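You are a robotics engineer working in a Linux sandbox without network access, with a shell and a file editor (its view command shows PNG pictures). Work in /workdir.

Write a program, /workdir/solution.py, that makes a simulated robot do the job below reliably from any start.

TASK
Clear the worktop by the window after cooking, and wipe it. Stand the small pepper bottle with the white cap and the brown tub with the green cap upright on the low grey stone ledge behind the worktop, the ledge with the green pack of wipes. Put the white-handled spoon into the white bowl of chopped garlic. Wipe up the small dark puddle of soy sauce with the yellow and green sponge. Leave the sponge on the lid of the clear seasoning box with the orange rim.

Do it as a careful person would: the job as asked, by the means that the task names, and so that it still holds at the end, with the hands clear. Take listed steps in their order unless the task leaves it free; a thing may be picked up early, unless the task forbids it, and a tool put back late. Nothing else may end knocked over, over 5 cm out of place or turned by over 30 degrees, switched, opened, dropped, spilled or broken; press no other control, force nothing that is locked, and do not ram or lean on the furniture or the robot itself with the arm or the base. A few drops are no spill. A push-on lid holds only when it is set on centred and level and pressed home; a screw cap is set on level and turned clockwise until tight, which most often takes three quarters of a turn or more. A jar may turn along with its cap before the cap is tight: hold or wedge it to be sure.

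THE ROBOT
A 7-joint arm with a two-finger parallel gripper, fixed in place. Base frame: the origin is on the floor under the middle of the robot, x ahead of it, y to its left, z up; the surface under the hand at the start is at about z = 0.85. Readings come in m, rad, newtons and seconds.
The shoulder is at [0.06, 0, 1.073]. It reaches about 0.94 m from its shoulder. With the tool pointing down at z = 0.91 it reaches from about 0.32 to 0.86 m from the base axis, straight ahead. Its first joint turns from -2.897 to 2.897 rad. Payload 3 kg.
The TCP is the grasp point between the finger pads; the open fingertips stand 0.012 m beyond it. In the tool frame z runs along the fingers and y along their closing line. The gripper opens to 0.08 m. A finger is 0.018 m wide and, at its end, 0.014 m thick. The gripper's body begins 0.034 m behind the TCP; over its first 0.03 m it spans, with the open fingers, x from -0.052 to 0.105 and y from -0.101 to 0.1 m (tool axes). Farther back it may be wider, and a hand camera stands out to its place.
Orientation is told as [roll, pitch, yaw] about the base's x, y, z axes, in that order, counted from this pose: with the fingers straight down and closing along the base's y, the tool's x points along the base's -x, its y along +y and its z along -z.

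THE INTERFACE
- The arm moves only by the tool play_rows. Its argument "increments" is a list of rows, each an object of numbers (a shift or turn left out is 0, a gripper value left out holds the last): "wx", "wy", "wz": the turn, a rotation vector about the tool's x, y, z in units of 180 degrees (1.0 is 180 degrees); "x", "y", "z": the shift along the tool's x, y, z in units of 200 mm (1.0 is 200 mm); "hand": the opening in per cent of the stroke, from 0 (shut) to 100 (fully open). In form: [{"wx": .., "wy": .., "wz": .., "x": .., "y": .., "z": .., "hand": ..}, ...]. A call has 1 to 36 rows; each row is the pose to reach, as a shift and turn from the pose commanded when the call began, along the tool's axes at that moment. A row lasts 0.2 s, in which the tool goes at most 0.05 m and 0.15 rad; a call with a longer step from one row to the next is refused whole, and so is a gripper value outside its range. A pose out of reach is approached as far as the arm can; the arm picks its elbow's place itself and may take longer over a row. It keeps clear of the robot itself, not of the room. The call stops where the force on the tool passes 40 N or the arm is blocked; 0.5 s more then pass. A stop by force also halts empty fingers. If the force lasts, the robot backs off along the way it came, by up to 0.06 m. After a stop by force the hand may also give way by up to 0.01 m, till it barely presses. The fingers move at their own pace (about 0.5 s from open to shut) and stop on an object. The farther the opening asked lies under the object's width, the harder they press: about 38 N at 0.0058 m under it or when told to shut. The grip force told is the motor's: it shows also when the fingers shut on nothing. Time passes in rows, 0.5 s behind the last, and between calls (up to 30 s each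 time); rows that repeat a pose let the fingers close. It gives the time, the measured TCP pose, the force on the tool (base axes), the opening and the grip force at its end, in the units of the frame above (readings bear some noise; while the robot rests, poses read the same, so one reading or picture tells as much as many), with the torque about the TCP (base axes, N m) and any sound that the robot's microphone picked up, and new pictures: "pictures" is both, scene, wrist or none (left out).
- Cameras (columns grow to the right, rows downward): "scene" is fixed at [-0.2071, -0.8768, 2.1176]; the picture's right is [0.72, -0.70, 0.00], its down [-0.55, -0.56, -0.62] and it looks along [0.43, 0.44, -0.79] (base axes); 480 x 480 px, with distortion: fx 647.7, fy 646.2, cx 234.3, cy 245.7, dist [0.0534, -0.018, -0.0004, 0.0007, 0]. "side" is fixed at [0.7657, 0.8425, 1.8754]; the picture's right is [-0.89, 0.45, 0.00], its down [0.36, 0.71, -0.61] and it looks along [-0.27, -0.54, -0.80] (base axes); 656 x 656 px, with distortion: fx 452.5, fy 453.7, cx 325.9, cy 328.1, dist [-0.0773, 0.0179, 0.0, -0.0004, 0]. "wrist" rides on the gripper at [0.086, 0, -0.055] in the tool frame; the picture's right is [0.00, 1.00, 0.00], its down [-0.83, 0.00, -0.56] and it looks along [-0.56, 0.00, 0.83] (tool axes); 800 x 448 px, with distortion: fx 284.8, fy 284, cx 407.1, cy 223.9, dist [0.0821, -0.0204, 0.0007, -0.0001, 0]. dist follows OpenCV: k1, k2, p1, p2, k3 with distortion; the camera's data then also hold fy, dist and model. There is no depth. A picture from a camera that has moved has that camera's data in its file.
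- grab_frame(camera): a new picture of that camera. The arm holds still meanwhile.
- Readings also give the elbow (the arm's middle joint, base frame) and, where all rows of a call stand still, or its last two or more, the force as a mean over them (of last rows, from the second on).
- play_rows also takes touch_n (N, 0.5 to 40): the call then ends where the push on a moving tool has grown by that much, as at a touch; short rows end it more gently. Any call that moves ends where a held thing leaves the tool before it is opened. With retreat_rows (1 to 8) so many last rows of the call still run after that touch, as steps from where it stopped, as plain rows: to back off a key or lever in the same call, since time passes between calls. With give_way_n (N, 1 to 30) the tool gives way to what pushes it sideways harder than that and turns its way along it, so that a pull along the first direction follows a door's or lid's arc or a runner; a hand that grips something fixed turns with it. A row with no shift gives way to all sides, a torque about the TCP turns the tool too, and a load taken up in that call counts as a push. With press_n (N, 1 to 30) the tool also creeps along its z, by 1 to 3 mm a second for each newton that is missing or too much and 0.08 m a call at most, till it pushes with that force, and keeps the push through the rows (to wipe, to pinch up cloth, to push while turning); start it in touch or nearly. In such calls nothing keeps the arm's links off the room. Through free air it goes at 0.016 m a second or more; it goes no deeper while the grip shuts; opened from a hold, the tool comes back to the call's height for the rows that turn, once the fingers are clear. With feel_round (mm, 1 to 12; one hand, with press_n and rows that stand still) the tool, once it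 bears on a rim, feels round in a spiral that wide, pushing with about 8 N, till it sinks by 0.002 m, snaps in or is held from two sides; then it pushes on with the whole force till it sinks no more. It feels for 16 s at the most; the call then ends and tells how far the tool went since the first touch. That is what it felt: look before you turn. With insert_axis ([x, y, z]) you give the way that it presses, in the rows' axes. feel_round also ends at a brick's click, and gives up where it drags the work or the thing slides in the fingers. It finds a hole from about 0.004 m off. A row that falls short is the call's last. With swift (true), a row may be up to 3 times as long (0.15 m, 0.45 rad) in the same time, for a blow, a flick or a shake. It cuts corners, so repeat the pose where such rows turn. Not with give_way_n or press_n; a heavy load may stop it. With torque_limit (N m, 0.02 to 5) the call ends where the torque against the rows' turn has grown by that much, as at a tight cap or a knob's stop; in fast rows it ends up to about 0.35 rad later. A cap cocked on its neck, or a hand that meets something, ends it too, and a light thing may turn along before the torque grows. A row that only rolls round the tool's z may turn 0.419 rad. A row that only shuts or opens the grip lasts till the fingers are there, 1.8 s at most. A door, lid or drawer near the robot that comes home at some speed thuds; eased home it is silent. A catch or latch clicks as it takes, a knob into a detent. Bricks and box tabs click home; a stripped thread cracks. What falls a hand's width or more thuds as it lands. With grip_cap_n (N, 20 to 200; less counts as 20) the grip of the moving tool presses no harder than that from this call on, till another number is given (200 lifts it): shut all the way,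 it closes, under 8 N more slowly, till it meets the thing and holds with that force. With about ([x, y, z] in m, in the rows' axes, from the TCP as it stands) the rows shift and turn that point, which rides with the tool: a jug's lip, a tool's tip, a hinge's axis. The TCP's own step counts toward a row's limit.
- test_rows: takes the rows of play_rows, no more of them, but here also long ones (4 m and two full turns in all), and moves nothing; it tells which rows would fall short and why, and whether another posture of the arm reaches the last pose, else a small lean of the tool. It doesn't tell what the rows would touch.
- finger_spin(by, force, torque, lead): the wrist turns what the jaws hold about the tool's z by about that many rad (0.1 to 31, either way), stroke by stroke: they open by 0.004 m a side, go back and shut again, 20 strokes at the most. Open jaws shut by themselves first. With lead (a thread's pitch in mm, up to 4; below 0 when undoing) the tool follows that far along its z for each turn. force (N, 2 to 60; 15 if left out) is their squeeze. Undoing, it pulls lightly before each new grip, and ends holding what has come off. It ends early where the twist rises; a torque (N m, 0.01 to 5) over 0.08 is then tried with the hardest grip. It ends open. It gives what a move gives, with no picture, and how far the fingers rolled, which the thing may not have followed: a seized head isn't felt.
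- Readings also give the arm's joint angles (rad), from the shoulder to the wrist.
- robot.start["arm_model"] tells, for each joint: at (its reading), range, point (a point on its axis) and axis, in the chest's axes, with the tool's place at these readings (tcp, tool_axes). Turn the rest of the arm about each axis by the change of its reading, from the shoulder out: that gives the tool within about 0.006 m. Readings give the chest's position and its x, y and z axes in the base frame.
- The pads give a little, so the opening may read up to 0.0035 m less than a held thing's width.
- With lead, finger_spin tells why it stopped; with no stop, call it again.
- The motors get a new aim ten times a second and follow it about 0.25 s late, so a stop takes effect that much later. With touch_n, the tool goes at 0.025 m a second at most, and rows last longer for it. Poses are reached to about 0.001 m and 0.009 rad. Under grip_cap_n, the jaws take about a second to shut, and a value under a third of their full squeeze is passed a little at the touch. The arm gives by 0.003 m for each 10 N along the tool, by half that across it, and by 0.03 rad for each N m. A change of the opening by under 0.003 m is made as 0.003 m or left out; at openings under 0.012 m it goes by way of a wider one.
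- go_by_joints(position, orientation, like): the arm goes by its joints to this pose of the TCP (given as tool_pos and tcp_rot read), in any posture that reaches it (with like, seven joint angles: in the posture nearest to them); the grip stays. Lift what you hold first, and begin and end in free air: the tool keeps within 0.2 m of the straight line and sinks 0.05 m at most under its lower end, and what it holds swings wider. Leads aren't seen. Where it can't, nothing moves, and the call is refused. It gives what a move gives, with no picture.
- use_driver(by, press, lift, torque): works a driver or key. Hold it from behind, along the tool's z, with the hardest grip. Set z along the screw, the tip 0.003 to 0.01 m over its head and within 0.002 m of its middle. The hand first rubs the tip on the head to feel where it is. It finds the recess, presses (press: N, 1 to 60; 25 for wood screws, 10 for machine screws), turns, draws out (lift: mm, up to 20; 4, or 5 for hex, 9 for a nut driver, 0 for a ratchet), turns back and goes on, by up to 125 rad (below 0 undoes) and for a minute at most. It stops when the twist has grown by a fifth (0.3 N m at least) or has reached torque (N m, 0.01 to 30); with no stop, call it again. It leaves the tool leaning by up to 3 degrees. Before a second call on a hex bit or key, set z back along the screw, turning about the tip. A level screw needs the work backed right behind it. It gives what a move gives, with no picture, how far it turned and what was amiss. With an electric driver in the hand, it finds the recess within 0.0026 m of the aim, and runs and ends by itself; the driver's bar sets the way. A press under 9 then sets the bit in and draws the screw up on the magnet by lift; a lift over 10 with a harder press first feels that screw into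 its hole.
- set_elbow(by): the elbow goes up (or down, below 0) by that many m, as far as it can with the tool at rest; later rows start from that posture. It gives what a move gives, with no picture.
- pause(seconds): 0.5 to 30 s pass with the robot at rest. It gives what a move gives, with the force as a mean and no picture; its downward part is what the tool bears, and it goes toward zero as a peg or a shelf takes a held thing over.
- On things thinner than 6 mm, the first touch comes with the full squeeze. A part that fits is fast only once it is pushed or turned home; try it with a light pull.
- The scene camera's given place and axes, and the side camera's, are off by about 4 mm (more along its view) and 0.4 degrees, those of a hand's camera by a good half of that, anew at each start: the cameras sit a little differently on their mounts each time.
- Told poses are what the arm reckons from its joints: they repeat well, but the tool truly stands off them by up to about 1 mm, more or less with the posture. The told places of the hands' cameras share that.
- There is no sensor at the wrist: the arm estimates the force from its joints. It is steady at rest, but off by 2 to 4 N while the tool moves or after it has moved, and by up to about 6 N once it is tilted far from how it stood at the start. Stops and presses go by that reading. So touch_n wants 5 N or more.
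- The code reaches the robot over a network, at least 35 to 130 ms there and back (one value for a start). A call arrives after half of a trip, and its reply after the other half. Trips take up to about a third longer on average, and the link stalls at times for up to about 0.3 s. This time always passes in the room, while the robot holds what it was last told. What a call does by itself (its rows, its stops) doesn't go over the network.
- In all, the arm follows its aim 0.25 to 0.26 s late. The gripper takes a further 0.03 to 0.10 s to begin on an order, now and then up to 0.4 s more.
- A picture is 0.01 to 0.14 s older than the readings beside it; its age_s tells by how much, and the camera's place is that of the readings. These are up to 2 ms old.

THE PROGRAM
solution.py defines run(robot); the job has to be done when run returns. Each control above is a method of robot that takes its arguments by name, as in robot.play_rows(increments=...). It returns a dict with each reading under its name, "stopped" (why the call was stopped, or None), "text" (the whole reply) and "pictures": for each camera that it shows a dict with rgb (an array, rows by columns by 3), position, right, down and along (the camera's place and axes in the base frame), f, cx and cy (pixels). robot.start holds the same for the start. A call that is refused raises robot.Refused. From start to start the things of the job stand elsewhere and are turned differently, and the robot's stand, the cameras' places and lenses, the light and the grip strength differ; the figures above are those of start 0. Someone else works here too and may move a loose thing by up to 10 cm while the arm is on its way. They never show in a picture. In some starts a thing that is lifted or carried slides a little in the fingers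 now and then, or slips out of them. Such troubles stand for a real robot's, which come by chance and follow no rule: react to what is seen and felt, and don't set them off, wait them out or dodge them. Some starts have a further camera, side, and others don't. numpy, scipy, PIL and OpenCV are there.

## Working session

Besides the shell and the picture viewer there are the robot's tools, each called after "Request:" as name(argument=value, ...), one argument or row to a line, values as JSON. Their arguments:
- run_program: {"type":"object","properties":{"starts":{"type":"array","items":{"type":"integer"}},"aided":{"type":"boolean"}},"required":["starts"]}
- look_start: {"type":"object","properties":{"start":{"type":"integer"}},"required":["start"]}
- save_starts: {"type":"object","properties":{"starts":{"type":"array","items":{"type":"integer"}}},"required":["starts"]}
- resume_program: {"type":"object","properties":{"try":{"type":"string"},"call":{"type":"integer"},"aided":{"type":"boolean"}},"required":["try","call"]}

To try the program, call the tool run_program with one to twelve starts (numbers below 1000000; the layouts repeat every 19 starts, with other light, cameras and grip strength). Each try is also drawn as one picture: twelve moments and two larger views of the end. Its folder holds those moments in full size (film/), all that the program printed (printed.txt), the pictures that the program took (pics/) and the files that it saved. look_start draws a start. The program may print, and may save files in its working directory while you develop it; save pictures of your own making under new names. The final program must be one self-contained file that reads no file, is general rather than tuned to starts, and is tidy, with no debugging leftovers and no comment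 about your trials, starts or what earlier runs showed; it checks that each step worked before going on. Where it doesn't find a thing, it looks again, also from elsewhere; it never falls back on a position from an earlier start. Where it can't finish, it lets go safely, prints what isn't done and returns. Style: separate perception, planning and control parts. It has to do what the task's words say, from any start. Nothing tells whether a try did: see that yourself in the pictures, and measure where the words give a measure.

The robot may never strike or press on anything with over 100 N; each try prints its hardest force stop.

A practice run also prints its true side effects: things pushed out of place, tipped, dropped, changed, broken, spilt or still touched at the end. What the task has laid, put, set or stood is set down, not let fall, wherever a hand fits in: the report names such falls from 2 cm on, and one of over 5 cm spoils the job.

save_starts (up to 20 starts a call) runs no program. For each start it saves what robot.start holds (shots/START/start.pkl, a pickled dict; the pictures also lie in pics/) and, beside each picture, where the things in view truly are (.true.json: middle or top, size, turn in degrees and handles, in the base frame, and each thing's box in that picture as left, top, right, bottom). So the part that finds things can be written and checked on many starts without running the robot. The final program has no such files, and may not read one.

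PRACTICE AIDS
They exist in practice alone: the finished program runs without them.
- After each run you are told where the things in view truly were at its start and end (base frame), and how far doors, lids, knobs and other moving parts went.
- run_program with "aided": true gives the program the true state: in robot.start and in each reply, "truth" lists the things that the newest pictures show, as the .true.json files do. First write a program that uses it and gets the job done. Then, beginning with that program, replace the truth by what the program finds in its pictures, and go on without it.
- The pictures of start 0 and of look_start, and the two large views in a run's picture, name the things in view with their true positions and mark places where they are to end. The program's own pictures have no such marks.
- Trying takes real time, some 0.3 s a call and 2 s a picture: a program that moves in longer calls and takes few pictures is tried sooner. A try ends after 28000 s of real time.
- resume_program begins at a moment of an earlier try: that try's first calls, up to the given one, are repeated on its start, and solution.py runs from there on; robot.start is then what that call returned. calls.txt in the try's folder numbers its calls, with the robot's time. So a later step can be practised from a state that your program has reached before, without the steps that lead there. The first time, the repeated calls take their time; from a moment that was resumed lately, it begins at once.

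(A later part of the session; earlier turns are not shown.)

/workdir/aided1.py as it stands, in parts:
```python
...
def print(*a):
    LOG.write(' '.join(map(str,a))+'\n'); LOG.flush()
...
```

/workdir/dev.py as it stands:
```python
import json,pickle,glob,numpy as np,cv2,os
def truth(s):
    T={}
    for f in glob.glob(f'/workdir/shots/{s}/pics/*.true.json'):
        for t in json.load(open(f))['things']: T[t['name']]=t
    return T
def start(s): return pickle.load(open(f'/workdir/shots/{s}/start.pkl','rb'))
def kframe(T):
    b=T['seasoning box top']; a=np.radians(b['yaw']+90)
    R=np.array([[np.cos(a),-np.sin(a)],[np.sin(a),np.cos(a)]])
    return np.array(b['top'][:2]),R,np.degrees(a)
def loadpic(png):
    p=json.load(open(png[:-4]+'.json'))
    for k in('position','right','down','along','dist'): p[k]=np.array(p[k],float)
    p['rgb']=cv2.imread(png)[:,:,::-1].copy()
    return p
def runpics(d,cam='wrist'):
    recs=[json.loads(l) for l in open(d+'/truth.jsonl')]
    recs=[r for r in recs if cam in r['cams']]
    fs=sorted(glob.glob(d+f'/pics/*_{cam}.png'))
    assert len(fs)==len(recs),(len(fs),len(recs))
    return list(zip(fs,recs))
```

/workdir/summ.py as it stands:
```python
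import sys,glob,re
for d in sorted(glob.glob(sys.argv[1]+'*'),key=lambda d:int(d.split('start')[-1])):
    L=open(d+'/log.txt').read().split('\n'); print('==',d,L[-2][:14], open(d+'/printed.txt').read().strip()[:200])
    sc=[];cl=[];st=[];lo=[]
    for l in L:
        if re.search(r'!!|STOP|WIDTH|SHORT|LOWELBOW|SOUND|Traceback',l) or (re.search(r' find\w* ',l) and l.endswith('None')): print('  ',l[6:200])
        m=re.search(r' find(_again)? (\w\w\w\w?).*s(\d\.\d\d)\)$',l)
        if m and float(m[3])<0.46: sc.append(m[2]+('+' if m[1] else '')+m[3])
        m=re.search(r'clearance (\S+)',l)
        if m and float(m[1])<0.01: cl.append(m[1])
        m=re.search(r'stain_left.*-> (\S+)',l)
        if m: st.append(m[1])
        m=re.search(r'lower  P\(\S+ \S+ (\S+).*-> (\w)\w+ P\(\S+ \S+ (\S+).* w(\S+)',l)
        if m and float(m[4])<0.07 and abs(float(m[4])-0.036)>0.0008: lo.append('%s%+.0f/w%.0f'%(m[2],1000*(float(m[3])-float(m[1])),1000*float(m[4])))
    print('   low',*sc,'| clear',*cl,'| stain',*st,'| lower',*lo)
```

Request:
run_program(
  starts=[42,43,44,45,46,47,48,49,50,51,52,53],
)

```text
start 42: the program ran to its end; ended at 288 s after 138 calls; force stops 0; side effects: none; picture: runs/011_start42/film.png
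truly, at the start (base frame, m): white pepper bottle middle [0.267, 0.25, 0.903], turned 176.0 degrees; stone ledge top [0.255, 0.721, 0.885], turned -45.0 degrees; chicken powder tub middle [0.001, 0.462, 0.895], turned 2.0 degrees; white-handled spoon middle [0.197, 0.386, 0.939], turned 62.0 degrees; white bowl middle [0.369, 0.127, 0.884], turned 15.0 degrees; sponge middle [0.583, -0.165, 0.866]; seasoning box top top [0.198, 0.348, 0.932], turned -45.0 degrees; lid middle [0.368, 0.415, 0.973], turned -45.0 degrees; lid middle [0.55, 0.344, 1.111], turned -80.0 degrees; lid middle [0.267, 0.25, 0.951], turned 176.0 degrees; five-spice jar middle [0.368, 0.415, 0.933], turned -45.0 degrees; seasoning box clasp middle [0.267, 0.418, 0.935], turned to 88.0 degrees (shut 0.0, open 90.0); seasoning box lid middle [0.198, 0.348, 0.93], turned to -0.0 degrees (shut 0.0, open 105.0); soy sauce bottle middle [0.55, 0.344, 1.001], turned -80.0 degrees; sugar cup middle [0.246, 0.351, 0.889], turned -45.0 degrees; stock cup middle [0.202, 0.395, 0.889], turned -45.0 degrees
truly, at the end (base frame, m): white pepper bottle middle [0.414, 0.512, 0.938], turned 163.0 degrees; stone ledge top [0.255, 0.721, 0.885], turned -45.0 degrees; chicken powder tub middle [0.125, 0.7, 0.93], turned 3.0 degrees; white-handled spoon middle [0.327, 0.151, 0.912], turned -34.0 degrees; white bowl middle [0.369, 0.127, 0.884], turned 15.0 degrees; sponge middle [0.198, 0.348, 0.949]; seasoning box top top [0.198, 0.348, 0.932], turned -45.0 degrees; seasoning box lid middle [0.198, 0.348, 0.93], turned to -0.0 degrees (shut 0.0, open 105.0); seasoning box clasp middle [0.267, 0.418, 0.935], turned to 88.0 degrees (shut 0.0, open 90.0); lid middle [0.368, 0.415, 0.973], turned -45.0 degrees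; stock cup middle [0.202, 0.395, 0.889], turned -45.0 degrees; little plastic spoon middle [0.195, 0.344, 0.886], turned -97.0 degrees; sugar cup middle [0.246, 0.351, 0.889], turned -45.0 degrees; seasoning box middle [0.199, 0.35, 0.889], turned -45.0 degrees; pepper cup middle [0.146, 0.339, 0.889], turned -45.0 degrees; salt cup middle [0.19, 0.295, 0.889], turned -45.0 degrees
truly, parts that move: seasoning box clasp turns from 0 (shut) to 90 (open) degrees: 88 at the start, 88 to 88 on the way, 88 at the end; seasoning box lid turns from 0 (shut) to 105 (open) degrees: -0 at the start, -0 to -0 on the way, -0 at the end; light switch rocker turns from -7 (shut) to 7 (open) degrees: 7 at the start, 7 to 7 on the way, 7 at the end; wipes pack lid turns from 0 (shut) to 150 (open) degrees: -0 at the start, -0 to -0 on the way, -0 at the end; narrow cupboard door turns from 0 (shut) to 108 (open) degrees: 0 at the start, 0 to 0 on the way, 0 at the end
All done.

start 43: the program ran to its end; ended at 262 s after 131 calls; force stops 0; side effects: none; picture: runs/011_start43/film.png
truly, at the start (base frame, m): white pepper bottle middle [0.362, 0.277, 0.903], turned 49.0 degrees; stone ledge top [0.325, 0.721, 0.885], turned -45.0 degrees; chicken powder tub middle [0.155, 0.446, 0.895], turned -41.0 degrees; white-handled spoon middle [0.26, 0.365, 0.94], turned 79.0 degrees; white bowl middle [0.461, 0.154, 0.884], turned 13.0 degrees; sponge middle [0.624, -0.111, 0.866]; seasoning box top top [0.268, 0.348, 0.932], turned -45.0 degrees; wipes pack lid middle [0.301, 0.578, 0.951], turned to -0.0 degrees (shut 0.0, open 150.0); lid middle [0.155, 0.446, 0.935], turned -41.0 degrees; wipes lid frame middle [0.3, 0.579, 0.947], turned -45.0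 degrees; kitchen wipes pack middle [0.299, 0.578, 0.915]; seasoning box clasp middle [0.337, 0.418, 0.935], turned to 88.0 degrees (shut 0.0, open 90.0); seasoning box lid middle [0.268, 0.348, 0.93], turned to -0.0 degrees (shut 0.0, open 105.0); lid middle [0.438, 0.415, 0.973], turned -45.0 degrees; stock cup middle [0.273, 0.395, 0.889], turned -45.0 degrees; pepper cup middle [0.217, 0.339, 0.889], turned -45.0 degrees
truly, at the end (base frame, m): white pepper bottle middle [0.459, 0.51, 0.938], turned 22.0 degrees; chicken powder tub middle [0.21, 0.688, 0.93], turned -25.0 degrees; white-handled spoon middle [0.427, 0.189, 0.912], turned -46.0 degrees; white bowl middle [0.461, 0.154, 0.884], turned 13.0 degrees; sponge middle [0.27, 0.351, 0.949]; seasoning box top top [0.268, 0.348, 0.932], turned -45.0 degrees; seasoning box lid middle [0.268, 0.348, 0.93], turned to -0.0 degrees (shut 0.0, open 105.0); seasoning box clasp middle [0.337, 0.418, 0.935], turned to 88.0 degrees (shut 0.0, open 90.0); lid middle [0.438, 0.415, 0.973], turned -45.0 degrees; stock cup middle [0.273, 0.395, 0.889], turned -45.0 degrees; sugar cup middle [0.317, 0.351, 0.889], turned -45.0 degrees; little plastic spoon middle [0.265, 0.344, 0.886], turned -97.0 degrees; lid middle [0.459, 0.51, 0.986], turned 22.0 degrees; seasoning box middle [0.27, 0.35, 0.889], turned -45.0 degrees; five-spice jar middle [0.438, 0.415, 0.933], turned -45.0 degrees; pepper cup middle [0.217, 0.339, 0.889], turned -45.0 degrees
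truly, parts that move: wipes pack lid turns from 0 (shut) to 150 (open) degrees: -0 at the start, -0 to -0 on the way, -0 at the end; seasoning box clasp turns from 0 (shut) to 90 (open) degrees: 88 at the start, 88 to 88 on the way, 88 at the end; seasoning box lid turns from 0 (shut) to 105 (open) degrees: -0 at the start, -0 to -0 on the way, -0 at the end; light switch rocker turns from -7 (shut) to 7 (open) degrees: 7 at the start, 7 to 7 on the way, 7 at the end; narrow cupboard door turns from 0 (shut) to 108 (open) degrees: 0 at the start, 0 to 0 on the way, 0 at the end
All done.

start 44: the program ran to its end; ended at 296 s after 159 calls; force stops 0; side effects: none; picture: runs/011_start44/film.png
truly, at the start (base frame, m): white pepper bottle middle [0.399, -0.1, 0.903], turned 3.0 degrees; stone ledge top [0.74, 0.23, 0.885], turned -90.0 degrees; chicken powder tub middle [0.38, 0.17, 0.895], turned -90.0 degrees; white-handled spoon middle [0.423, 0.053, 0.94], turned -8.0 degrees; white bowl middle [0.398, -0.257, 0.884], turned -11.0 degrees; sponge middle [0.346, -0.679, 0.866]; seasoning box top top [0.436, 0.006, 0.932], turned -90.0 degrees; lid middle [0.399, -0.1, 0.951], turned 3.0 degrees; crumpled tissue middle [0.509, -0.433, 0.872], its own corners [[0.477, -0.443, 0.854], [0.507, -0.443, 0.853], [0.559, -0.428, 0.851], [0.511, -0.401, 0.864]], 26% lying open; lid middle [0.682, -0.246, 1.111], turned -125.0 degrees; light switch rocker middle [0.65, -0.356, 0.967], turned to 7.0 degrees (shut -7.0, open 7.0); starch bag middle [0.595, -0.422, 0.934], turned -87.0 degrees; salt cup middle [0.393, -0.026, 0.889], turned -90.0 degrees
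truly, at the end (base frame, m): white pepper bottle middle [0.728, -0.088, 0.938], turned -56.0 degrees; stone ledge top [0.74, 0.23, 0.885], turned -90.0 degrees; chicken powder tub middle [0.634, 0.31, 0.93], turned 32.0 degrees; white-handled spoon middle [0.385, -0.211, 0.912], turned -77.0 degrees; white bowl middle [0.398, -0.257, 0.884], turned -11.0 degrees; sponge middle [0.435, 0.012, 0.949]; seasoning box top top [0.436, 0.006, 0.932], turned -90.0 degrees; seasoning box lid middle [0.436, 0.006, 0.93], turned to -0.0 degrees (shut 0.0, open 105.0); seasoning box clasp middle [0.534, 0.006, 0.935], turned to 88.0 degrees (shut 0.0, open 90.0); lid middle [0.603, -0.067, 0.973], turned -90.0 degrees; stock cup middle [0.472, 0.036, 0.889], turned -90.0 degrees; little plastic spoon middle [0.431, 0.006, 0.886], turned -142.0 degrees; sugar cup middle [0.472, -0.026, 0.889], turned -90.0 degrees; seasoning box middle [0.438, 0.006, 0.889], turned -90.0 degrees; pepper cup middle [0.393, 0.036, 0.889], turned -90.0 degrees; salt cup middle [0.393, -0.026, 0.889], turned -90.0 degrees
truly, parts that move: light switch rocker turns from -7 (shut) to 7 (open) degrees: 7 at the start, 7 to 7 on the way, 7 at the end; seasoning box lid turns from 0 (shut) to 105 (open) degrees: -0 at the start, -0 to -0 on the way, -0 at the end; seasoning box clasp turns from 0 (shut) to 90 (open) degrees: 88 at the start, 88 to 88 on the way, 88 at the end; wipes pack lid turns from 0 (shut) to 150 (open) degrees: -0 at the start, -0 to -0 on the way, -0 at the end; narrow cupboard door turns from 0 (shut) to 108 (open) degrees: 0 at the start, 0 to 0 on the way, 0 at the end; hob power key slides from 0 (shut) to 2 (open) mm: -0 at the start, -0 to -0 on the way, -0 at the end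; window handle turns from 0 (shut) to 90 (open) degrees: 0 at the start, 0 to 0 on the way, 0 at the end
All done.

start 45: the program ran to its end; ended at 255 s after 130 calls; force stops 0; side effects: none; picture: runs/011_start45/film.png
truly, at the start (base frame, m): white pepper bottle middle [0.392, 0.314, 0.903], turned -46.0 degrees; stone ledge top [0.325, 0.721, 0.885], turned -45.0 degrees; chicken powder tub middle [0.118, 0.472, 0.895], turned -103.0 degrees; white-handled spoon middle [0.264, 0.354, 0.94], turned -8.0 degrees; white bowl middle [0.36, 0.156, 0.884], turned -45.0 degrees; sponge middle [0.707, -0.151, 0.866]; seasoning box top top [0.268, 0.348, 0.932], turned -45.0 degrees; seasoning box lid middle [0.268, 0.348, 0.93], turned to -0.0 degrees (shut 0.0, open 105.0); seasoning box clasp middle [0.337, 0.418, 0.935], turned to 88.0 degrees (shut 0.0, open 90.0); lid middle [0.118, 0.472, 0.935], turned -103.0 degrees; lid middle [0.438, 0.415, 0.973], turned -45.0 degrees; wipes pack lid middle [0.301, 0.578, 0.951], turned to -0.0 degrees (shut 0.0, open 150.0); lid middle [0.392, 0.314, 0.951], turned -46.0 degrees; wipes lid frame middle [0.3, 0.579, 0.947], turned -45.0 degrees; stock cup middle [0.273, 0.395, 0.889], turned -45.0 degrees; pepper cup middle [0.217, 0.339, 0.889], turned -45.0 degrees
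truly, at the end (base frame, m): white pepper bottle middle [0.557, 0.47, 0.938], turned -75.0 degrees; stone ledge top [0.325, 0.721, 0.885], turned -45.0 degrees; chicken powder tub middle [0.214, 0.687, 0.93], turned -161.0 degrees; white-handled spoon middle [0.317, 0.171, 0.914], turned -14.0 degrees; white bowl middle [0.36, 0.156, 0.884], turned -45.0 degrees; sponge middle [0.27, 0.348, 0.949]; seasoning box top top [0.268, 0.348, 0.932], turned -45.0 degrees; seasoning box lid middle [0.268, 0.348, 0.93], turned to -0.0 degrees (shut 0.0, open 105.0); seasoning box clasp middle [0.337, 0.418, 0.935], turned to 88.0 degrees (shut 0.0, open 90.0); lid middle [0.438, 0.415, 0.973], turned -45.0 degrees; sugar cup middle [0.317, 0.351, 0.889], turned -45.0 degrees; stock cup middle [0.273, 0.395, 0.889], turned -45.0 degrees; five-spice jar middle [0.438, 0.415, 0.933], turned -45.0 degrees; seasoning box middle [0.27, 0.35, 0.889], turned -45.0 degrees; salt cup middle [0.261, 0.295, 0.889], turned -45.0 degrees; pepper cup middle [0.217, 0.339, 0.889], turned -45.0 degrees
truly, parts that move: seasoning box lid turns from 0 (shut) to 105 (open) degrees: -0 at the start, -0 to -0 on the way, -0 at the end; seasoning box clasp turns from 0 (shut) to 90 (open) degrees: 88 at the start, 88 to 88 on the way, 88 at the end; wipes pack lid turns from 0 (shut) to 150 (open) degrees: -0 at the start, -0 to -0 on the way, -0 at the end; light switch rocker turns from -7 (shut) to 7 (open) degrees: 7 at the start, 7 to 7 on the way, 7 at the end; window handle turns from 0 (shut) to 90 (open) degrees: 0 at the start, 0 to 0 on the way, 0 at the end
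All done.

start 46: the program ran to its end; ended at 277 s after 143 calls; force stops 0; side effects: none; picture: runs/011_start46/film.png
truly, at the start (base frame, m): white pepper bottle middle [0.375, 0.369, 0.903], turned -168.0 degrees; stone ledge top [0.325, 0.792, 0.885], turned -45.0 degrees; chicken powder tub middle [0.144, 0.547, 0.895], turned -134.0 degrees; white-handled spoon middle [0.233, 0.433, 0.94], turned 24.0 degrees; white bowl middle [0.452, 0.209, 0.884], turned -116.0 degrees; sponge middle [0.741, -0.094, 0.866]; seasoning box top top [0.268, 0.419, 0.932], turned -45.0 degrees; seasoning box lid middle [0.268, 0.419, 0.93], turned to -0.0 degrees (shut 0.0, open 105.0); lid middle [0.144, 0.547, 0.935], turned -134.0 degrees; pepper cup middle [0.217, 0.41, 0.889], turned -45.0 degrees; salt cup middle [0.261, 0.366, 0.889], turned -45.0 degrees; little plastic spoon middle [0.265, 0.415, 0.886], turned -97.0 degrees; seasoning box middle [0.27, 0.421, 0.889], turned -45.0 degrees; lid middle [0.375, 0.369, 0.951], turned -168.0 degrees; stock cup middle [0.273, 0.466, 0.889], turned -45.0 degrees; seasoning box clasp middle [0.337, 0.488, 0.935], turned to 88.0 degrees (shut 0.0, open 90.0)
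truly, at the end (base frame, m): white pepper bottle middle [0.552, 0.573, 0.938], turned 167.0 degrees; stone ledge top [0.325, 0.792, 0.885], turned -45.0 degrees; chicken powder tub middle [0.21, 0.758, 0.93], turned -66.0 degrees; white-handled spoon middle [0.418, 0.243, 0.912], turned -50.0 degrees; white bowl middle [0.452, 0.209, 0.884], turned -116.0 degrees; sponge middle [0.267, 0.423, 0.949]; seasoning box top top [0.268, 0.419, 0.932], turned -45.0 degrees; seasoning box lid middle [0.268, 0.419, 0.93], turned to -0.0 degrees (shut 0.0, open 105.0); seasoning box clasp middle [0.337, 0.488, 0.935], turned to 88.0 degrees (shut 0.0, open 90.0); lid middle [0.438, 0.486, 0.973], turned -45.0 degrees; stock cup middle [0.273, 0.466, 0.889], turned -45.0 degrees; little plastic spoon middle [0.265, 0.415, 0.886], turned -97.0 degrees; sugar cup middle [0.317, 0.422, 0.889], turned -45.0 degrees; seasoning box middle [0.27, 0.421, 0.889], turned -45.0 degrees; pepper cup middle [0.217, 0.41, 0.889], turned -45.0 degrees; salt cup middle [0.261, 0.366, 0.889], turned -45.0 degrees
truly, parts that move: seasoning box lid turns from 0 (shut) to 105 (open) degrees: -0 at the start, -0 to -0 on the way, -0 at the end; seasoning box clasp turns from 0 (shut) to 90 (open) degrees: 88 at the start, 88 to 88 on the way, 88 at the end; wipes pack lid turns from 0 (shut) to 150 (open) degrees: -0 at the start, -0 to -0 on the way, -0 at the end; light switch rocker turns from -7 (shut) to 7 (open) degrees: 7 at the start, 7 to 7 on the way, 7 at the end; hob power key slides from 0 (shut) to 2 (open) mm: -0 at the start, -0 to -0 on the way, -0 at the end; narrow cupboard door turns from 0 (shut) to 108 (open) degrees: 0 at the start, 0 to 0 on the way, 0 at the end
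All done.

start 47: the program ran to its end; ended at 260 s after 130 calls; force stops 0; side effects: none; picture: runs/011_start47/film.png
truly, at the start (base frame, m): white pepper bottle middle [0.389, 0.301, 0.903], turned -133.0 degrees; chicken powder tub middle [0.147, 0.427, 0.895], turned 96.0 degrees; white-handled spoon middle [0.233, 0.362, 0.94], turned 24.0 degrees; white bowl middle [0.416, 0.143, 0.884], turned 33.0 degrees; sponge middle [0.663, -0.196, 0.866]; seasoning box top top [0.268, 0.348, 0.932], turned -45.0 degrees; lid middle [0.621, 0.344, 1.111], turned -80.0 degrees; soy sauce bottle middle [0.621, 0.344, 1.001], turned -80.0 degrees; lid middle [0.389, 0.301, 0.951], turned -133.0 degrees; light switch rocker middle [0.676, 0.244, 0.967], turned to 7.0 degrees (shut -7.0, open 7.0); lid middle [0.438, 0.415, 0.973], turned -45.0 degrees; five-spice jar middle [0.438, 0.415, 0.933], turned -45.0 degrees; starch bag middle [0.684, 0.158, 0.934], turned -42.0 degrees; seasoning box clasp middle [0.338, 0.418, 0.935], turned to 88.0 degrees (shut 0.0, open 90.0); seasoning box lid middle [0.268, 0.348, 0.93], turned to -0.0 degrees (shut 0.0, open 105.0); crumpled tissue middle [0.63, 0.089, 0.872], its own corners [[0.615, 0.059, 0.854], [0.636, 0.08, 0.853], [0.662, 0.128, 0.851], [0.609, 0.113, 0.864]], 26% lying open
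truly, at the end (base frame, m): white pepper bottle middle [0.533, 0.47, 0.938], turned -162.0 degrees; chicken powder tub middle [0.199, 0.702, 0.93], turned 52.0 degrees; white-handled spoon middle [0.375, 0.17, 0.912], turned -31.0 degrees; white bowl middle [0.416, 0.143, 0.884], turned 33.0 degrees; sponge middle [0.267, 0.352, 0.949]; seasoning box top top [0.268, 0.348, 0.932], turned -45.0 degrees; seasoning box lid middle [0.268, 0.348, 0.93], turned to -0.0 degrees (shut 0.0, open 105.0); seasoning box clasp middle [0.338, 0.418, 0.935], turned to 88.0 degrees (shut 0.0, open 90.0); lid middle [0.438, 0.415, 0.973], turned -45.0 degrees; stock cup middle [0.273, 0.395, 0.889], turned -45.0 degrees; little plastic spoon middle [0.265, 0.344, 0.886], turned -97.0 degrees; sugar cup middle [0.317, 0.351, 0.889], turned -45.0 degrees; seasoning box middle [0.27, 0.35, 0.889], turned -45.0 degrees; five-spice jar middle [0.438, 0.415, 0.933], turned -45.0 degrees; pepper cup middle [0.217, 0.339, 0.889], turned -45.0 degrees; salt cup middle [0.261, 0.295, 0.889], turned -45.0 degrees
truly, parts that move: light switch rocker turns from -7 (shut) to 7 (open) degrees: 7 at the start, 7 to 7 on the way, 7 at the end; seasoning box clasp turns from 0 (shut) to 90 (open) degrees: 88 at the start, 88 to 88 on the way, 88 at the end; seasoning box lid turns from 0 (shut) to 105 (open) degrees: -0 at the start, -0 to -0 on the way, -0 at the end; wipes pack lid turns from 0 (shut) to 150 (open) degrees: -0 at the start, -0 to -0 on the way, -0 at the end; narrow cupboard door turns from 0 (shut) to 108 (open) degrees: 0 at the start, 0 to 0 on the way, 0 at the end; window handle turns from 0 (shut) to 90 (open) degrees: 0 at the start, 0 to 0 on the way, 0 at the end
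All done.

start 48: the program ran to its end; ended at 647 s after 372 calls; force stops 0; side effects: sponge was laid on the spill, not wiped over it; picture: runs/011_start48/film.png
truly, at the start (base frame, m): white pepper bottle middle [0.36, 0.14, 0.903], turned -90.0 degrees; stone ledge top [0.64, 0.48, 0.885], turned -90.0 degrees; chicken powder tub middle [0.27, 0.461, 0.895], turned 133.0 degrees; white-handled spoon middle [0.281, 0.282, 0.934], turned 152.0 degrees; white bowl middle [0.365, -0.004, 0.884], turned -2.0 degrees; sponge middle [0.267, -0.456, 0.866]; seasoning box top top [0.336, 0.256, 0.932], turned -90.0 degrees; lid middle [0.582, 0.004, 1.111], turned -125.0 degrees; soy sauce bottle middle [0.582, 0.004, 1.001], turned -125.0 degrees; light switch rocker middle [0.55, -0.106, 0.967], turned to 7.0 degrees (shut -7.0, open 7.0); lid middle [0.36, 0.14, 0.951], turned -90.0 degrees; lid middle [0.504, 0.183, 0.973], turned -90.0 degrees; starch bag middle [0.495, -0.172, 0.934], turned -87.0 degrees; five-spice jar middle [0.504, 0.183, 0.933], turned -90.0 degrees; crumpled tissue middle [0.409, -0.183, 0.872], its own corners [[0.377, -0.193, 0.854], [0.407, -0.193, 0.853], [0.459, -0.178, 0.851], [0.411, -0.151, 0.864]], 26% lying open; seasoning box clasp middle [0.434, 0.256, 0.935], turned to 88.0 degrees (shut 0.0, open 90.0)
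truly, at the end (base frame, m): white pepper bottle middle [0.627, 0.156, 0.938], turned -142.0 degrees; stone ledge top [0.64, 0.48, 0.885], turned -90.0 degrees; chicken powder tub middle [0.287, 0.463, 0.895], turned 133.0 degrees; white-handled spoon middle [0.355, 0.034, 0.916], turned -75.0 degrees; white bowl middle [0.366, -0.005, 0.884], turned -4.0 degrees; sponge middle [0.335, 0.257, 0.949]; seasoning box top top [0.336, 0.256, 0.932], turned -90.0 degrees; seasoning box lid middle [0.336, 0.256, 0.93], turned to -0.0 degrees (shut 0.0, open 105.0); seasoning box clasp middle [0.434, 0.256, 0.935], turned to 88.0 degrees (shut 0.0, open 90.0); lid middle [0.504, 0.183, 0.973], turned -90.0 degrees; stock cup middle [0.372, 0.286, 0.889], turned -90.0 degrees; little plastic spoon middle [0.331, 0.256, 0.886], turned -143.0 degrees; sugar cup middle [0.372, 0.224, 0.889], turned -90.0 degrees; seasoning box middle [0.339, 0.256, 0.889], turned -90.0 degrees; pepper cup middle [0.293, 0.286, 0.889], turned -90.0 degrees; salt cup middle [0.293, 0.224, 0.889], turned -90.0 degrees
truly, parts that move: light switch rocker turns from -7 (shut) to 7 (open) degrees: 7 at the start, 7 to 7 on the way, 7 at the end; seasoning box clasp turns from 0 (shut) to 90 (open) degrees: 88 at the start, 88 to 88 on the way, 88 at the end; seasoning box lid turns from 0 (shut) to 105 (open) degrees: -0 at the start, -0 to -0 on the way, -0 at the end; wipes pack lid turns from 0 (shut) to 150 (open) degrees: -0 at the start, -0 to -0 on the way, -0 at the end; narrow cupboard door turns from 0 (shut) to 108 (open) degrees: 0 at the start, 0 to 0 on the way, 0 at the end; hob power key slides from 0 (shut) to 2 (open) mm: -0 at the start, -0 to -0 on the way, -0 at the end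; window handle turns from 0 (shut) to 90 (open) degrees: 0 at the start, 0 to 0 on the way, 0 at the end
Not done: stand the tub on the ledge (the arm fell short).
Not done: wipe up the puddle (the arm fell short).

start 49: the program ran to its end; ended at 252 s after 130 calls; force stops 0; side effects: none; picture: runs/011_start49/film.png
truly, at the start (base frame, m): white pepper bottle middle [0.369, 0.293, 0.903], turned -47.0 degrees; stone ledge top [0.325, 0.721, 0.885], turned -45.0 degrees; chicken powder tub middle [0.138, 0.484, 0.895], turned 41.0 degrees; white-handled spoon middle [0.247, 0.351, 0.94], turned 1.0 degrees; white bowl middle [0.442, 0.144, 0.884], turned -41.0 degrees; sponge middle [0.699, -0.217, 0.866]; seasoning box top top [0.268, 0.348, 0.932], turned -45.0 degrees; lid middle [0.369, 0.293, 0.951], turned -47.0 degrees; lid middle [0.438, 0.415, 0.973], turned -45.0 degrees; lid middle [0.621, 0.344, 1.111], turned -80.0 degrees; seasoning box clasp middle [0.337, 0.418, 0.935], turned to 88.0 degrees (shut 0.0, open 90.0); seasoning box lid middle [0.268, 0.348, 0.93], turned to -0.0 degrees (shut 0.0, open 105.0); five-spice jar middle [0.438, 0.415, 0.933], turned -45.0 degrees; sugar cup middle [0.317, 0.351, 0.889], turned -45.0 degrees; soy sauce bottle middle [0.621, 0.344, 1.001], turned -80.0 degrees; salt cup middle [0.261, 0.295, 0.889], turned -45.0 degrees
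truly, at the end (base frame, m): white pepper bottle middle [0.533, 0.468, 0.938], turned -101.0 degrees; stone ledge top [0.325, 0.721, 0.885], turned -45.0 degrees; chicken powder tub middle [0.217, 0.686, 0.93], turned 102.0 degrees; white-handled spoon middle [0.41, 0.175, 0.913], turned -43.0 degrees; white bowl middle [0.442, 0.144, 0.884], turned -41.0 degrees; sponge middle [0.272, 0.348, 0.949]; seasoning box top top [0.268, 0.348, 0.932], turned -45.0 degrees; seasoning box lid middle [0.268, 0.348, 0.93], turned to -0.0 degrees (shut 0.0, open 105.0); seasoning box clasp middle [0.337, 0.418, 0.935], turned to 88.0 degrees (shut 0.0, open 90.0); lid middle [0.438, 0.415, 0.973], turned -45.0 degrees; sugar cup middle [0.317, 0.351, 0.889], turned -45.0 degrees; stock cup middle [0.273, 0.395, 0.889], turned -45.0 degrees; five-spice jar middle [0.438, 0.415, 0.933], turned -45.0 degrees; seasoning box middle [0.27, 0.35, 0.889], turned -45.0 degrees; salt cup middle [0.261, 0.295, 0.889], turned -45.0 degrees; pepper cup middle [0.217, 0.339, 0.889], turned -45.0 degrees
truly, parts that move: seasoning box clasp turns from 0 (shut) to 90 (open) degrees: 88 at the start, 88 to 88 on the way, 88 at the end; seasoning box lid turns from 0 (shut) to 105 (open) degrees: -0 at the start, -0 to -0 on the way, -0 at the end; wipes pack lid turns from 0 (shut) to 150 (open) degrees: -0 at the start, -0 to -0 on the way, -0 at the end; light switch rocker turns from -7 (shut) to 7 (open) degrees: 7 at the start, 7 to 7 on the way, 7 at the end; hob power key slides from 0 (shut) to 2 (open) mm: -0 at the start, -0 to -0 on the way, -0 at the end; narrow cupboard door turns from 0 (shut) to 108 (open) degrees: 0 at the start, 0 to 0 on the way, 0 at the end
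All done.

start 50: the program ran to its end; ended at 400 s after 210 calls; force stops 0; side effects: none; picture: runs/011_start50/film.png
truly, at the start (base frame, m): white pepper bottle middle [0.41, 0.09, 0.903], turned -90.0 degrees; stone ledge top [0.69, 0.43, 0.885], turned -90.0 degrees; chicken powder tub middle [0.319, 0.43, 0.895], turned -12.0 degrees; white-handled spoon middle [0.413, 0.247, 0.934], turned 112.0 degrees; white bowl middle [0.362, -0.04, 0.884], turned -96.0 degrees; sponge middle [0.315, -0.431, 0.866]; seasoning box top top [0.386, 0.206, 0.932], turned -90.0 degrees; lid middle [0.41, 0.09, 0.951], turned -90.0 degrees; lid middle [0.554, 0.134, 0.973], turned -90.0 degrees; seasoning box lid middle [0.386, 0.206, 0.93], turned to -0.0 degrees (shut 0.0, open 105.0); seasoning box clasp middle [0.484, 0.206, 0.935], turned to 88.0 degrees (shut 0.0, open 90.0); five-spice jar middle [0.554, 0.134, 0.933], turned -90.0 degrees; sugar cup middle [0.422, 0.174, 0.889], turned -90.0 degrees; salt cup middle [0.343, 0.174, 0.889], turned -90.0 degrees; little plastic spoon middle [0.381, 0.206, 0.886], turned -142.0 degrees; seasoning box middle [0.389, 0.206, 0.889], turned -90.0 degrees
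truly, at the end (base frame, m): white pepper bottle middle [0.676, 0.113, 0.938], turned -141.0 degrees; stone ledge top [0.69, 0.43, 0.885], turned -90.0 degrees; chicken powder tub middle [0.315, 0.428, 0.895], turned -13.0 degrees; white-handled spoon middle [0.352, 0.0, 0.914], turned -75.0 degrees; white bowl middle [0.362, -0.04, 0.884], turned -96.0 degrees; sponge middle [0.388, 0.208, 0.949]; seasoning box top top [0.386, 0.207, 0.932], turned -90.0 degrees; seasoning box lid middle [0.386, 0.207, 0.93], turned to -0.0 degrees (shut 0.0, open 105.0); seasoning box clasp middle [0.484, 0.207, 0.935], turned to 88.0 degrees (shut 0.0, open 90.0); lid middle [0.554, 0.134, 0.973], turned -90.0 degrees; stock cup middle [0.422, 0.236, 0.889], turned -90.0 degrees; little plastic spoon middle [0.381, 0.206, 0.886], turned -143.0 degrees; sugar cup middle [0.422, 0.174, 0.889], turned -90.0 degrees; seasoning box middle [0.389, 0.207, 0.889], turned -90.0 degrees; pepper cup middle [0.343, 0.236, 0.889], turned -90.0 degrees; salt cup middle [0.343, 0.174, 0.889], turned -90.0 degrees
truly, parts that move: seasoning box lid turns from 0 (shut) to 105 (open) degrees: -0 at the start, -0 to -0 on the way, -0 at the end; seasoning box clasp turns from 0 (shut) to 90 (open) degrees: 88 at the start, 88 to 88 on the way, 88 at the end; light switch rocker turns from -7 (shut) to 7 (open) degrees: 7 at the start, 7 to 7 on the way, 7 at the end; wipes pack lid turns from 0 (shut) to 150 (open) degrees: -0 at the start, -0 to -0 on the way, -0 at the end; narrow cupboard door turns from 0 (shut) to 108 (open) degrees: 0 at the start, 0 to 0 on the way, 0 at the end; window handle turns from 0 (shut) to 90 (open) degrees: 0 at the start, 0 to 0 on the way, 0 at the end
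Not done: stand the tub on the ledge (the arm fell short).

start 51: the program ran to its end; ended at 254 s after 130 calls; force stops 0; side effects: none; picture: runs/011_start51/film.png
truly, at the start (base frame, m): white pepper bottle middle [0.344, 0.332, 0.903], turned -142.0 degrees; stone ledge top [0.325, 0.792, 0.885], turned -45.0 degrees; chicken powder tub middle [0.126, 0.467, 0.895], turned -110.0 degrees; white-handled spoon middle [0.247, 0.422, 0.94], turned 71.0 degrees; white bowl middle [0.434, 0.206, 0.884], turned 7.0 degrees; sponge middle [0.743, -0.117, 0.866]; seasoning box top top [0.268, 0.419, 0.932], turned -45.0 degrees; lid middle [0.621, 0.414, 1.111], turned -80.0 degrees; light switch rocker middle [0.676, 0.314, 0.967], turned to 7.0 degrees (shut -7.0, open 7.0); crumpled tissue middle [0.63, 0.16, 0.872], its own corners [[0.615, 0.13, 0.854], [0.636, 0.151, 0.853], [0.662, 0.199, 0.851], [0.609, 0.184, 0.864]], 26% lying open; starch bag middle [0.684, 0.229, 0.934], turned -42.0 degrees; lid middle [0.344, 0.332, 0.951], turned -142.0 degrees; soy sauce bottle middle [0.621, 0.414, 1.001], turned -80.0 degrees; lid middle [0.894, -0.025, 1.117], turned -45.0 degrees; lid middle [0.438, 0.486, 0.973], turned -45.0 degrees; noodle packet middle [0.785, 0.049, 0.866], turned -37.0 degrees
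truly, at the end (base frame, m): white pepper bottle middle [0.56, 0.541, 0.938], turned 161.0 degrees; chicken powder tub middle [0.214, 0.756, 0.93], turned -123.0 degrees; white-handled spoon middle [0.399, 0.224, 0.914], turned -31.0 degrees; white bowl middle [0.437, 0.205, 0.884], turned 7.0 degrees; sponge middle [0.27, 0.419, 0.949]; seasoning box top top [0.268, 0.419, 0.932], turned -45.0 degrees; seasoning box lid middle [0.268, 0.419, 0.93], turned to -0.0 degrees (shut 0.0, open 105.0); seasoning box clasp middle [0.338, 0.488, 0.935], turned to 88.0 degrees (shut 0.0, open 90.0); lid middle [0.438, 0.486, 0.973], turned -45.0 degrees; little plastic spoon middle [0.265, 0.415, 0.886], turned -97.0 degrees; stock cup middle [0.273, 0.465, 0.889], turned -45.0 degrees; sugar cup middle [0.317, 0.421, 0.889], turned -45.0 degrees; seasoning box middle [0.27, 0.421, 0.889], turned -45.0 degrees; pepper cup middle [0.217, 0.409, 0.889], turned -45.0 degrees; salt cup middle [0.261, 0.365, 0.889], turned -45.0 degrees; five-spice jar middle [0.438, 0.486, 0.933], turned -45.0 degrees
truly, parts that move: light switch rocker turns from -7 (shut) to 7 (open) degrees: 7 at the start, 7 to 7 on the way, 7 at the end; seasoning box lid turns from 0 (shut) to 105 (open) degrees: -0 at the start, -0 to -0 on the way, -0 at the end; seasoning box clasp turns from 0 (shut) to 90 (open) degrees: 88 at the start, 88 to 88 on the way, 88 at the end; wipes pack lid turns from 0 (shut) to 150 (open) degrees: -0 at the start, -0 to -0 on the way, -0 at the end; hob power key slides from 0 (shut) to 2 (open) mm: -0 at the start, -0 to -0 on the way, -0 at the end; narrow cupboard door turns from 0 (shut) to 108 (open) degrees: 0 at the start, 0 to 0 on the way, 0 at the end
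All done.

start 52: the program ran to its end; ended at 295 s after 152 calls; force stops 0; side effects: none; picture: runs/011_start52/film.png
truly, at the start (base frame, m): white pepper bottle middle [0.311, 0.243, 0.903], turned 141.0 degrees; stone ledge top [0.29, 0.686, 0.885], turned -45.0 degrees; chicken powder tub middle [0.056, 0.442, 0.895], turned -43.0 degrees; white-handled spoon middle [0.205, 0.317, 0.94], turned -152.0 degrees; white bowl middle [0.411, 0.139, 0.884], turned 135.0 degrees; sponge middle [0.718, -0.256, 0.866]; seasoning box top top [0.233, 0.313, 0.932], turned -45.0 degrees; wipes pack lid middle [0.266, 0.543, 0.951], turned to -0.0 degrees (shut 0.0, open 150.0); wipes lid frame middle [0.265, 0.544, 0.947], turned -45.0 degrees; kitchen wipes pack middle [0.264, 0.542, 0.915]; seasoning box clasp middle [0.302, 0.382, 0.935], turned to 88.0 degrees (shut 0.0, open 90.0); lid middle [0.056, 0.442, 0.935], turned -43.0 degrees; lid middle [0.403, 0.38, 0.973], turned -45.0 degrees; seasoning box lid middle [0.233, 0.313, 0.93], turned to -0.0 degrees (shut 0.0, open 105.0); stock cup middle [0.237, 0.359, 0.889], turned -45.0 degrees; five-spice jar middle [0.403, 0.38, 0.933], turned -45.0 degrees
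truly, at the end (base frame, m): white pepper bottle middle [0.51, 0.451, 0.938], turned 83.0 degrees; stone ledge top [0.29, 0.686, 0.885], turned -45.0 degrees; chicken powder tub middle [0.162, 0.665, 0.93], turned -56.0 degrees; white-handled spoon middle [0.402, 0.18, 0.914], turned -76.0 degrees; white bowl middle [0.411, 0.139, 0.884], turned 135.0 degrees; sponge middle [0.232, 0.315, 0.949]; seasoning box top top [0.233, 0.313, 0.932], turned -45.0 degrees; seasoning box lid middle [0.233, 0.313, 0.93], turned to -0.0 degrees (shut 0.0, open 105.0); seasoning box clasp middle [0.302, 0.382, 0.935], turned to 88.0 degrees (shut 0.0, open 90.0); lid middle [0.403, 0.38, 0.973], turned -45.0 degrees; stock cup middle [0.237, 0.359, 0.889], turned -45.0 degrees; little plastic spoon middle [0.23, 0.309, 0.886], turned -97.0 degrees; sugar cup middle [0.281, 0.315, 0.889], turned -45.0 degrees; seasoning box middle [0.235, 0.315, 0.889], turned -45.0 degrees; pepper cup middle [0.181, 0.303, 0.889], turned -45.0 degrees; five-spice jar middle [0.403, 0.38, 0.933], turned -45.0 degrees
truly, parts that move: wipes pack lid turns from 0 (shut) to 150 (open) degrees: -0 at the start, -0 to -0 on the way, -0 at the end; seasoning box clasp turns from 0 (shut) to 90 (open) degrees: 88 at the start, 88 to 88 on the way, 88 at the end; seasoning box lid turns from 0 (shut) to 105 (open) degrees: -0 at the start, -0 to -0 on the way, -0 at the end; light switch rocker turns from -7 (shut) to 7 (open) degrees: 7 at the start, 7 to 7 on the way, 7 at the end; narrow cupboard door turns from 0 (shut) to 108 (open) degrees: 0 at the start, 0 to 0 on the way, 0 at the end; window handle turns from 0 (shut) to 90 (open) degrees: 0 at the start, 0 to 0 on the way, 0 at the end
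All done.

start 53: the program ran to its end; ended at 265 s after 130 calls; force stops 0; side effects: none; picture: runs/011_start53/film.png
truly, at the start (base frame, m): white pepper bottle middle [0.269, 0.236, 0.903], turned 119.0 degrees; stone ledge top [0.254, 0.721, 0.885], turned -45.0 degrees; chicken powder tub middle [0.049, 0.404, 0.895], turned 24.0 degrees; white-handled spoon middle [0.182, 0.33, 0.94], turned 75.0 degrees; white bowl middle [0.412, 0.151, 0.884], turned 52.0 degrees; sponge middle [0.632, -0.205, 0.866]; seasoning box top top [0.198, 0.348, 0.932], turned -45.0 degrees; lid middle [0.269, 0.236, 0.951], turned 119.0 degrees; lid middle [0.55, 0.344, 1.111], turned -80.0 degrees; crumpled tissue middle [0.56, 0.09, 0.872], its own corners [[0.544, 0.059, 0.854], [0.565, 0.081, 0.853], [0.591, 0.128, 0.851], [0.539, 0.113, 0.864]], 26% lying open; light switch rocker middle [0.606, 0.244, 0.967], turned to 7.0 degrees (shut -7.0, open 7.0); starch bag middle [0.613, 0.158, 0.934], turned -42.0 degrees; soy sauce bottle middle [0.55, 0.344, 1.001], turned -80.0 degrees
truly, at the end (base frame, m): white pepper bottle middle [0.476, 0.481, 0.938], turned 79.0 degrees; stone ledge top [0.254, 0.721, 0.885], turned -45.0 degrees; chicken powder tub middle [0.131, 0.696, 0.93], turned 160.0 degrees; white-handled spoon middle [0.38, 0.183, 0.914], turned -44.0 degrees; white bowl middle [0.412, 0.151, 0.884], turned 52.0 degrees; sponge middle [0.201, 0.348, 0.949]; seasoning box top top [0.198, 0.348, 0.932], turned -45.0 degrees; seasoning box lid middle [0.198, 0.348, 0.93], turned to -0.0 degrees (shut 0.0, open 105.0); seasoning box clasp middle [0.267, 0.418, 0.935], turned to 88.0 degrees (shut 0.0, open 90.0); lid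 middle [0.368, 0.415, 0.973], turned -45.0 degrees; sugar cup middle [0.246, 0.351, 0.889], turned -45.0 degrees; stock cup middle [0.202, 0.395, 0.889], turned -45.0 degrees; little plastic spoon middle [0.194, 0.344, 0.886], turned -97.0 degrees; seasoning box middle [0.199, 0.35, 0.889], turned -45.0 degrees; five-spice jar middle [0.368, 0.415, 0.933], turned -45.0 degrees; salt cup middle [0.19, 0.295, 0.889], turned -45.0 degrees
truly, parts that move: light switch rocker turns from -7 (shut) to 7 (open) degrees: 7 at the start, 7 to 7 on the way, 7 at the end; seasoning box lid turns from 0 (shut) to 105 (open) degrees: -0 at the start, -0 to -0 on the way, -0 at the end; seasoning box clasp turns from 0 (shut) to 90 (open) degrees: 88 at the start, 88 to 88 on the way, 88 at the end; wipes pack lid turns from 0 (shut) to 150 (open) degrees: -0 at the start, -0 to -0 on the way, -0 at the end; narrow cupboard door turns from 0 (shut) to 108 (open) degrees: 0 at the start, 0 to 0 on the way, 0 at the end
All done.
```

```bash
cd /workdir && python summ.py runs/011 | cut -c1-200 | awk '!s[substr($0,12,50)]++ || /==|low/' | head -90
```

```text
== runs/011_start42   944 t 287.6  All done.
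   low seas+0.36 | clear | stain 0.055 0.042 | lower T+12/w54 T+13/w53 F-1/w14 T+11/w39 T+9/w39 T+9/w39
== runs/011_start43   800 t 261.7  All done.
   low seas+0.40 | clear | stain 0.048 | lower T+12/w45 T+12/w53 F+0/w14 T+12/w37 T+10/w37
== runs/011_start44   880 t 296.2  All done.
   t  22.1   SHORT P(0.023 0.329 1.270 y86 p0 tw-0.8) P(0.110 0.355 1.270 y73 p0 tw-0.8)
   t  22.1   !! sweep the arm fell short
   low seas+0.33 | clear | stain 0.056 0.023 | lower T+14/w45 T+12/w54 F+0/w14 T+11/w39 T+12/w39 T+9/w39
== runs/011_start45   725 t 254.9  All done.
   low seas+0.40 | clear 0.007 0.003 | stain 0.025 | lower T+12/w54 T+12/w54 F+0/w13 T+13/w38 T+10/w39
== runs/011_start46   876 t 277.4  All done.
   t 254.3 find_again spoon S(0.395 0.274 0.926 y-50 p26 s0.61) 0.015 -> None
   low seas+0.38 | clear | stain 0.050 | lower T+20/w43 T+14/w54 F+1/w13 T+12/w38 T+10/w38
== runs/011_start47   876 t 260.1  All done.
   low seas+0.37 | clear | stain 0.027 | lower T+12/w54 T+12/w54 F-1/w14 T+11/w39 T+8/w39
== runs/011_start48  1704 t 647.2  Not done: stand the tub on the ledge (the arm fell short).
Not done: wipe up the puddle (the arm fell short).
   t 105.4   SHORT P(0.538 0.554 0.995 y92 p0 tw0.0) P(0.339 0.486 1.005 y102 p0 tw0.0)
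   t 110.1   SHORT P(0.272 0.462 0.910 y105 p0 tw0.0) P(0.275 0.463 0.915 y105 p-0 tw0.0)
   t 135.8   SHORT P(0.538 0.554 0.995 y92 p0 tw0.0) P(0.345 0.485 1.005 y101 p-0 tw0.0)
   t 171.5   SHORT P(0.279 0.464 0.910 y105 p0 tw0.0) P(0.281 0.463 0.917 y105 p0 tw0.0)
   t 197.1   SHORT P(0.538 0.554 0.995 y92 p0 tw0.0) P(0.344 0.486 1.005 y102 p-0 tw0.0)
   t 313.8   LOWELBOW [-0.1589, -0.2381, 1.1189]
   t 324.2   STOP stopped in row 14: the held thing left the tool; the commanded pose is now the measured one P(0.259 -0.214 0.907 y67 p0 tw1.1)
   t 367.9   SHORT P(0.257 -0.134 0.908 y92 p0 tw1.3) P(0.259 -0.156 0.908 y85 p-0 tw1.2)
   t 367.9   LOWELBOW [0.1688, 0.3059, 1.0411]
   t 368.9   SHORT P(0.257 -0.134 0.861 y92 p0 tw1.3) P(0.260 -0.156 0.905 y85 p-0 tw1.3)
   t 368.9   LOWELBOW [0.1671, 0.307, 1.0409]
   t 368.9   !! lower the arm fell short
   t 413.0   LOWELBOW [0.169, 0.3062, 1.039]
   t 414.2   SHORT P(0.257 -0.134 0.861 y92 p0 tw1.3) P(0.261 -0.155 0.902 y86 p-0 tw1.3)
   t 414.2   LOWELBOW [0.1669, 0.3061, 1.0361]
   t 414.2   !! lower the arm fell short
   t 458.6   LOWELBOW [0.1689, 0.3059, 1.0391]
   t 459.5   LOWELBOW [0.1691, 0.3061, 1.04]
   t 459.5   !! lower the arm fell short
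   t 502.7   LOWELBOW [0.172, 0.305, 1.0413]
   t 503.6   SHORT P(0.257 -0.134 0.861 y92 p0 tw1.3) P(0.259 -0.157 0.906 y86 p-0 tw1.3)
   t 503.6   LOWELBOW [0.171, 0.305, 1.038]
   t 503.6   !! lower the arm fell short
   t 561.4   LOWELBOW [-0.1202, 0.2721, 1.067]
   t 564.1   SHORT P(0.333 0.255 0.943 y30 p0 tw-0.9) P(0.333 0.255 0.961 y30 p-0 tw-0.9)
   t 564.1   LOWELBOW [-0.127, 0.266, 1.049]
   low pack0.45 seas+0.40 seas+0.39 | clear | stain | lower T+12/w46 F+5/w54 T+5/w54 F+7/w54 T+6/w54 T+5/w54 F+0/w14 T+5/w38 T+4/w37 T+4/w38 T+4/w38 T+4/w39 F+18/w39 F+2/w39 T+11/w38
== runs/011_start49   804 t 252.2  All done.
   low seas+0.39 | clear | stain 0.029 | lower T+12/w45 T+12/w54 F-1/w14 T+14/w39 T+12/w39
== runs/011_start50  1270 t 399.6  Not done: stand the tub on the ledge (the arm fell short).
   t 110.2   SHORT P(0.583 0.489 0.995 y92 p0 tw0.1) P(0.475 0.464 0.994 y97 p-0 tw0.1)
   t 143.8   SHORT P(0.583 0.489 0.995 y92 p0 tw0.1) P(0.474 0.464 0.995 y98 p0 tw0.1)
   t 211.3   SHORT P(0.583 0.489 0.995 y92 p0 tw0.1) P(0.476 0.463 0.995 y97 p-1 tw0.1)
   t 329.5   LOWELBOW [-0.133, -0.2601, 1.117]
   low seas+0.37 | clear | stain 0.023 | lower T+12/w46 T+5/w54 T+5/w54 T+5/w54 T+5/w54 T+5/w54 F+0/w15 T+11/w39 T+11/w39
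== runs/011_start51   746 t 253.9  All done.
   low pack0.43 seas+0.36 | clear | stain 0.026 | lower T+12/w45 T+11/w53 F+0/w14 T+14/w38 T+9/w38
== runs/011_start52   878 t 294.8  All done.
   t 148.8   STOP stopped in row 4: the held thing left the tool; the commanded pose is now the measured one P(0.246 0.337 1.028 y28 p-0 tw-1.2)
   t 148.8   WIDTH 0.0139 > 0.0000 g31.0 P(0.246 0.337 1.028 y28 p-0 tw-1.2)
   low seas+0.38 | clear | stain 0.036 | lower T+13/w46 T+12/w53 F+0/w14 T+12/w38 T+10/w38
== runs/011_start53   852 t 264.5  All done.
   low pack0.45 seas+0.38 | clear | stain 0.043 | lower T+13/w45 T+13/w54 F-1/w14 T+11/w39 T+9/w39
```

```bash
cd /workdir && awk '$2>95 && $2<112' runs/011_start50/calls.txt; grep -B8 -m1 SHORT runs/011_start50/log.txt | cut -c7-200; echo; awk '$2>17 && $2<24' runs/011_start44/calls.txt; grep -o "t ...... \|elb.*" runs/011_start48/log.txt | grep elb | head -60 | tr '\n' ' '; python -c "
from dev import *
st=start(0); print(st.keys()); print(st['arm_model'])"
```

```text
48 95.1 s grab_frame
49 99.8 s play_rows
50 99.9 s grab_frame
51 100.9 s play_rows
52 102.4 s play_rows
53 105.7 s play_rows
54 107.4 s play_rows
55 110.2 s play_rows
t  95.0 plan_grasp  tub -> P(0.319 0.431 0.915 y105 p0 tw0.1)
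t  99.8 find_again tub S(0.319 0.431 0.943 y0 p0 s0.89) -> S(0.318 0.430 0.943 y0 p0 s0.84)
t  99.8    clearance 0.035
t  99.8 plan_grasp  tub 1.833 -> P(0.318 0.430 0.915 y105 p0 tw0.1)
t 100.9 grip  0.080 -> None P(0.319 0.431 1.028 y105 p0 tw0.1) w0.0800 g0.2 F [0.9 0.8 1.1] elb1.32
t 105.7 lower  P(0.318 0.430 0.915 y105 p0 tw0.1) -> False P(0.318 0.430 0.915 y105 p0 tw0.1) w0.0800 g0.1 F [0.5 0.8 0.7] elb1.30
t 107.4 grip  0.000 -> None P(0.318 0.430 0.915 y105 p0 tw0.1) w0.0542 g29.6 F [0.6 0.8 0.7] elb1.30
t 107.4 plan_carrying_height   P(0.318 0.430 0.915 y105 p0 tw0.1) P(0.583 0.489 0.995 y92 p0 tw0.1) -> 0.995
t 110.2   SHORT P(0.583 0.489 0.995 y92 p0 tw0.1) P(0.475 0.464 0.994 y97 p-0 tw0.1)

17 17.4 s play_rows
18 17.5 s grab_frame
19 19.2 s play_rows
20 19.3 s grab_frame
21 20.9 s play_rows
22 21.0 s grab_frame
23 22.1 s play_rows
24 23.1 s play_rows
25 23.9 s play_rows
elb1.35 elb1.37 elb1.37 elb1.22 elb1.22 elb1.22 elb1.27 elb1.27 elb1.30 elb1.34 elb1.18 elb1.19 elb1.18 elb1.18 elb1.21 elb1.31 elb1.34 elb1.20 elb1.20 elb1.18 elb1.18 elb1.22 elb1.31 elb1.34 elb1.19 elb1.19 elb1.21 elb1.21 elb1.24 elb1.31 elb1.34 elb1.18 elb1.18 elb1.17 elb1.17 elb1.21 elb1.30 elb1.34 elb1.19 elb1.19 elb1.20 elb1.20 elb1.24 elb1.31 elb1.31 elb1.16 elb1.14 elb1.14 elb1.37 elb1.37 elb1.33 elb1.13 elb1.12 elb1.12 elb1.35 elb1.35 elb1.39 elb1.38 elb1.38 elb1.34 dict_keys(['stopped', 'text', 't', 'tool_pos', 'tcp_rot', 'contact_force', 'wrist_torque', 'grip_width', 'grip_force', 'joint angles', 'elbow', 'chest position', 'chest axes', 'pictures', 'arm_model'])
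{'at': [0.47194, -0.4681, 0.03107, 2.30122, 0.01449, 1.309, 0.49532], 'range': [[-2.86234, 2.86234], [-1.72788, 1.72788], [-2.86234, 2.86234], [0.10472, 3.03687], [-2.86234, 2.86234], [-0.57596, 3.12414], [-3.64774, 2.07694]], 'point': [[0.06, 0.0, 0.0], [0.06, 0.0, 0.0], [-0.067, -0.0648, 0.282], [-0.0026, -0.0291, 0.3192], [0.3418, 0.1586, 0.2992], [0.3418, 0.1586, 0.2992], [0.4191, 0.2005, 0.1922]], 'axis': [[0.0, 0.0, 1.0], [-0.4546, 0.8907, 0.0], [-0.4019, -0.2051, 0.8924], [-0.4791, 0.8777, -0.014], [0.8494, 0.4595, -0.2595], [-0.4758, 0.8795, -0.0001], [-0.0005, -0.0004, -1.0]], 'slides': [False, False, False, False, False, False, False], 'tcp': [0.4191, 0.2004, 0.0922], 'tool_axes': [[-1.0, -0.0006, 0.0005], [-0.0006, 1.0, -0.0004], [-0.0005, -0.0004, -1.0]]}
```

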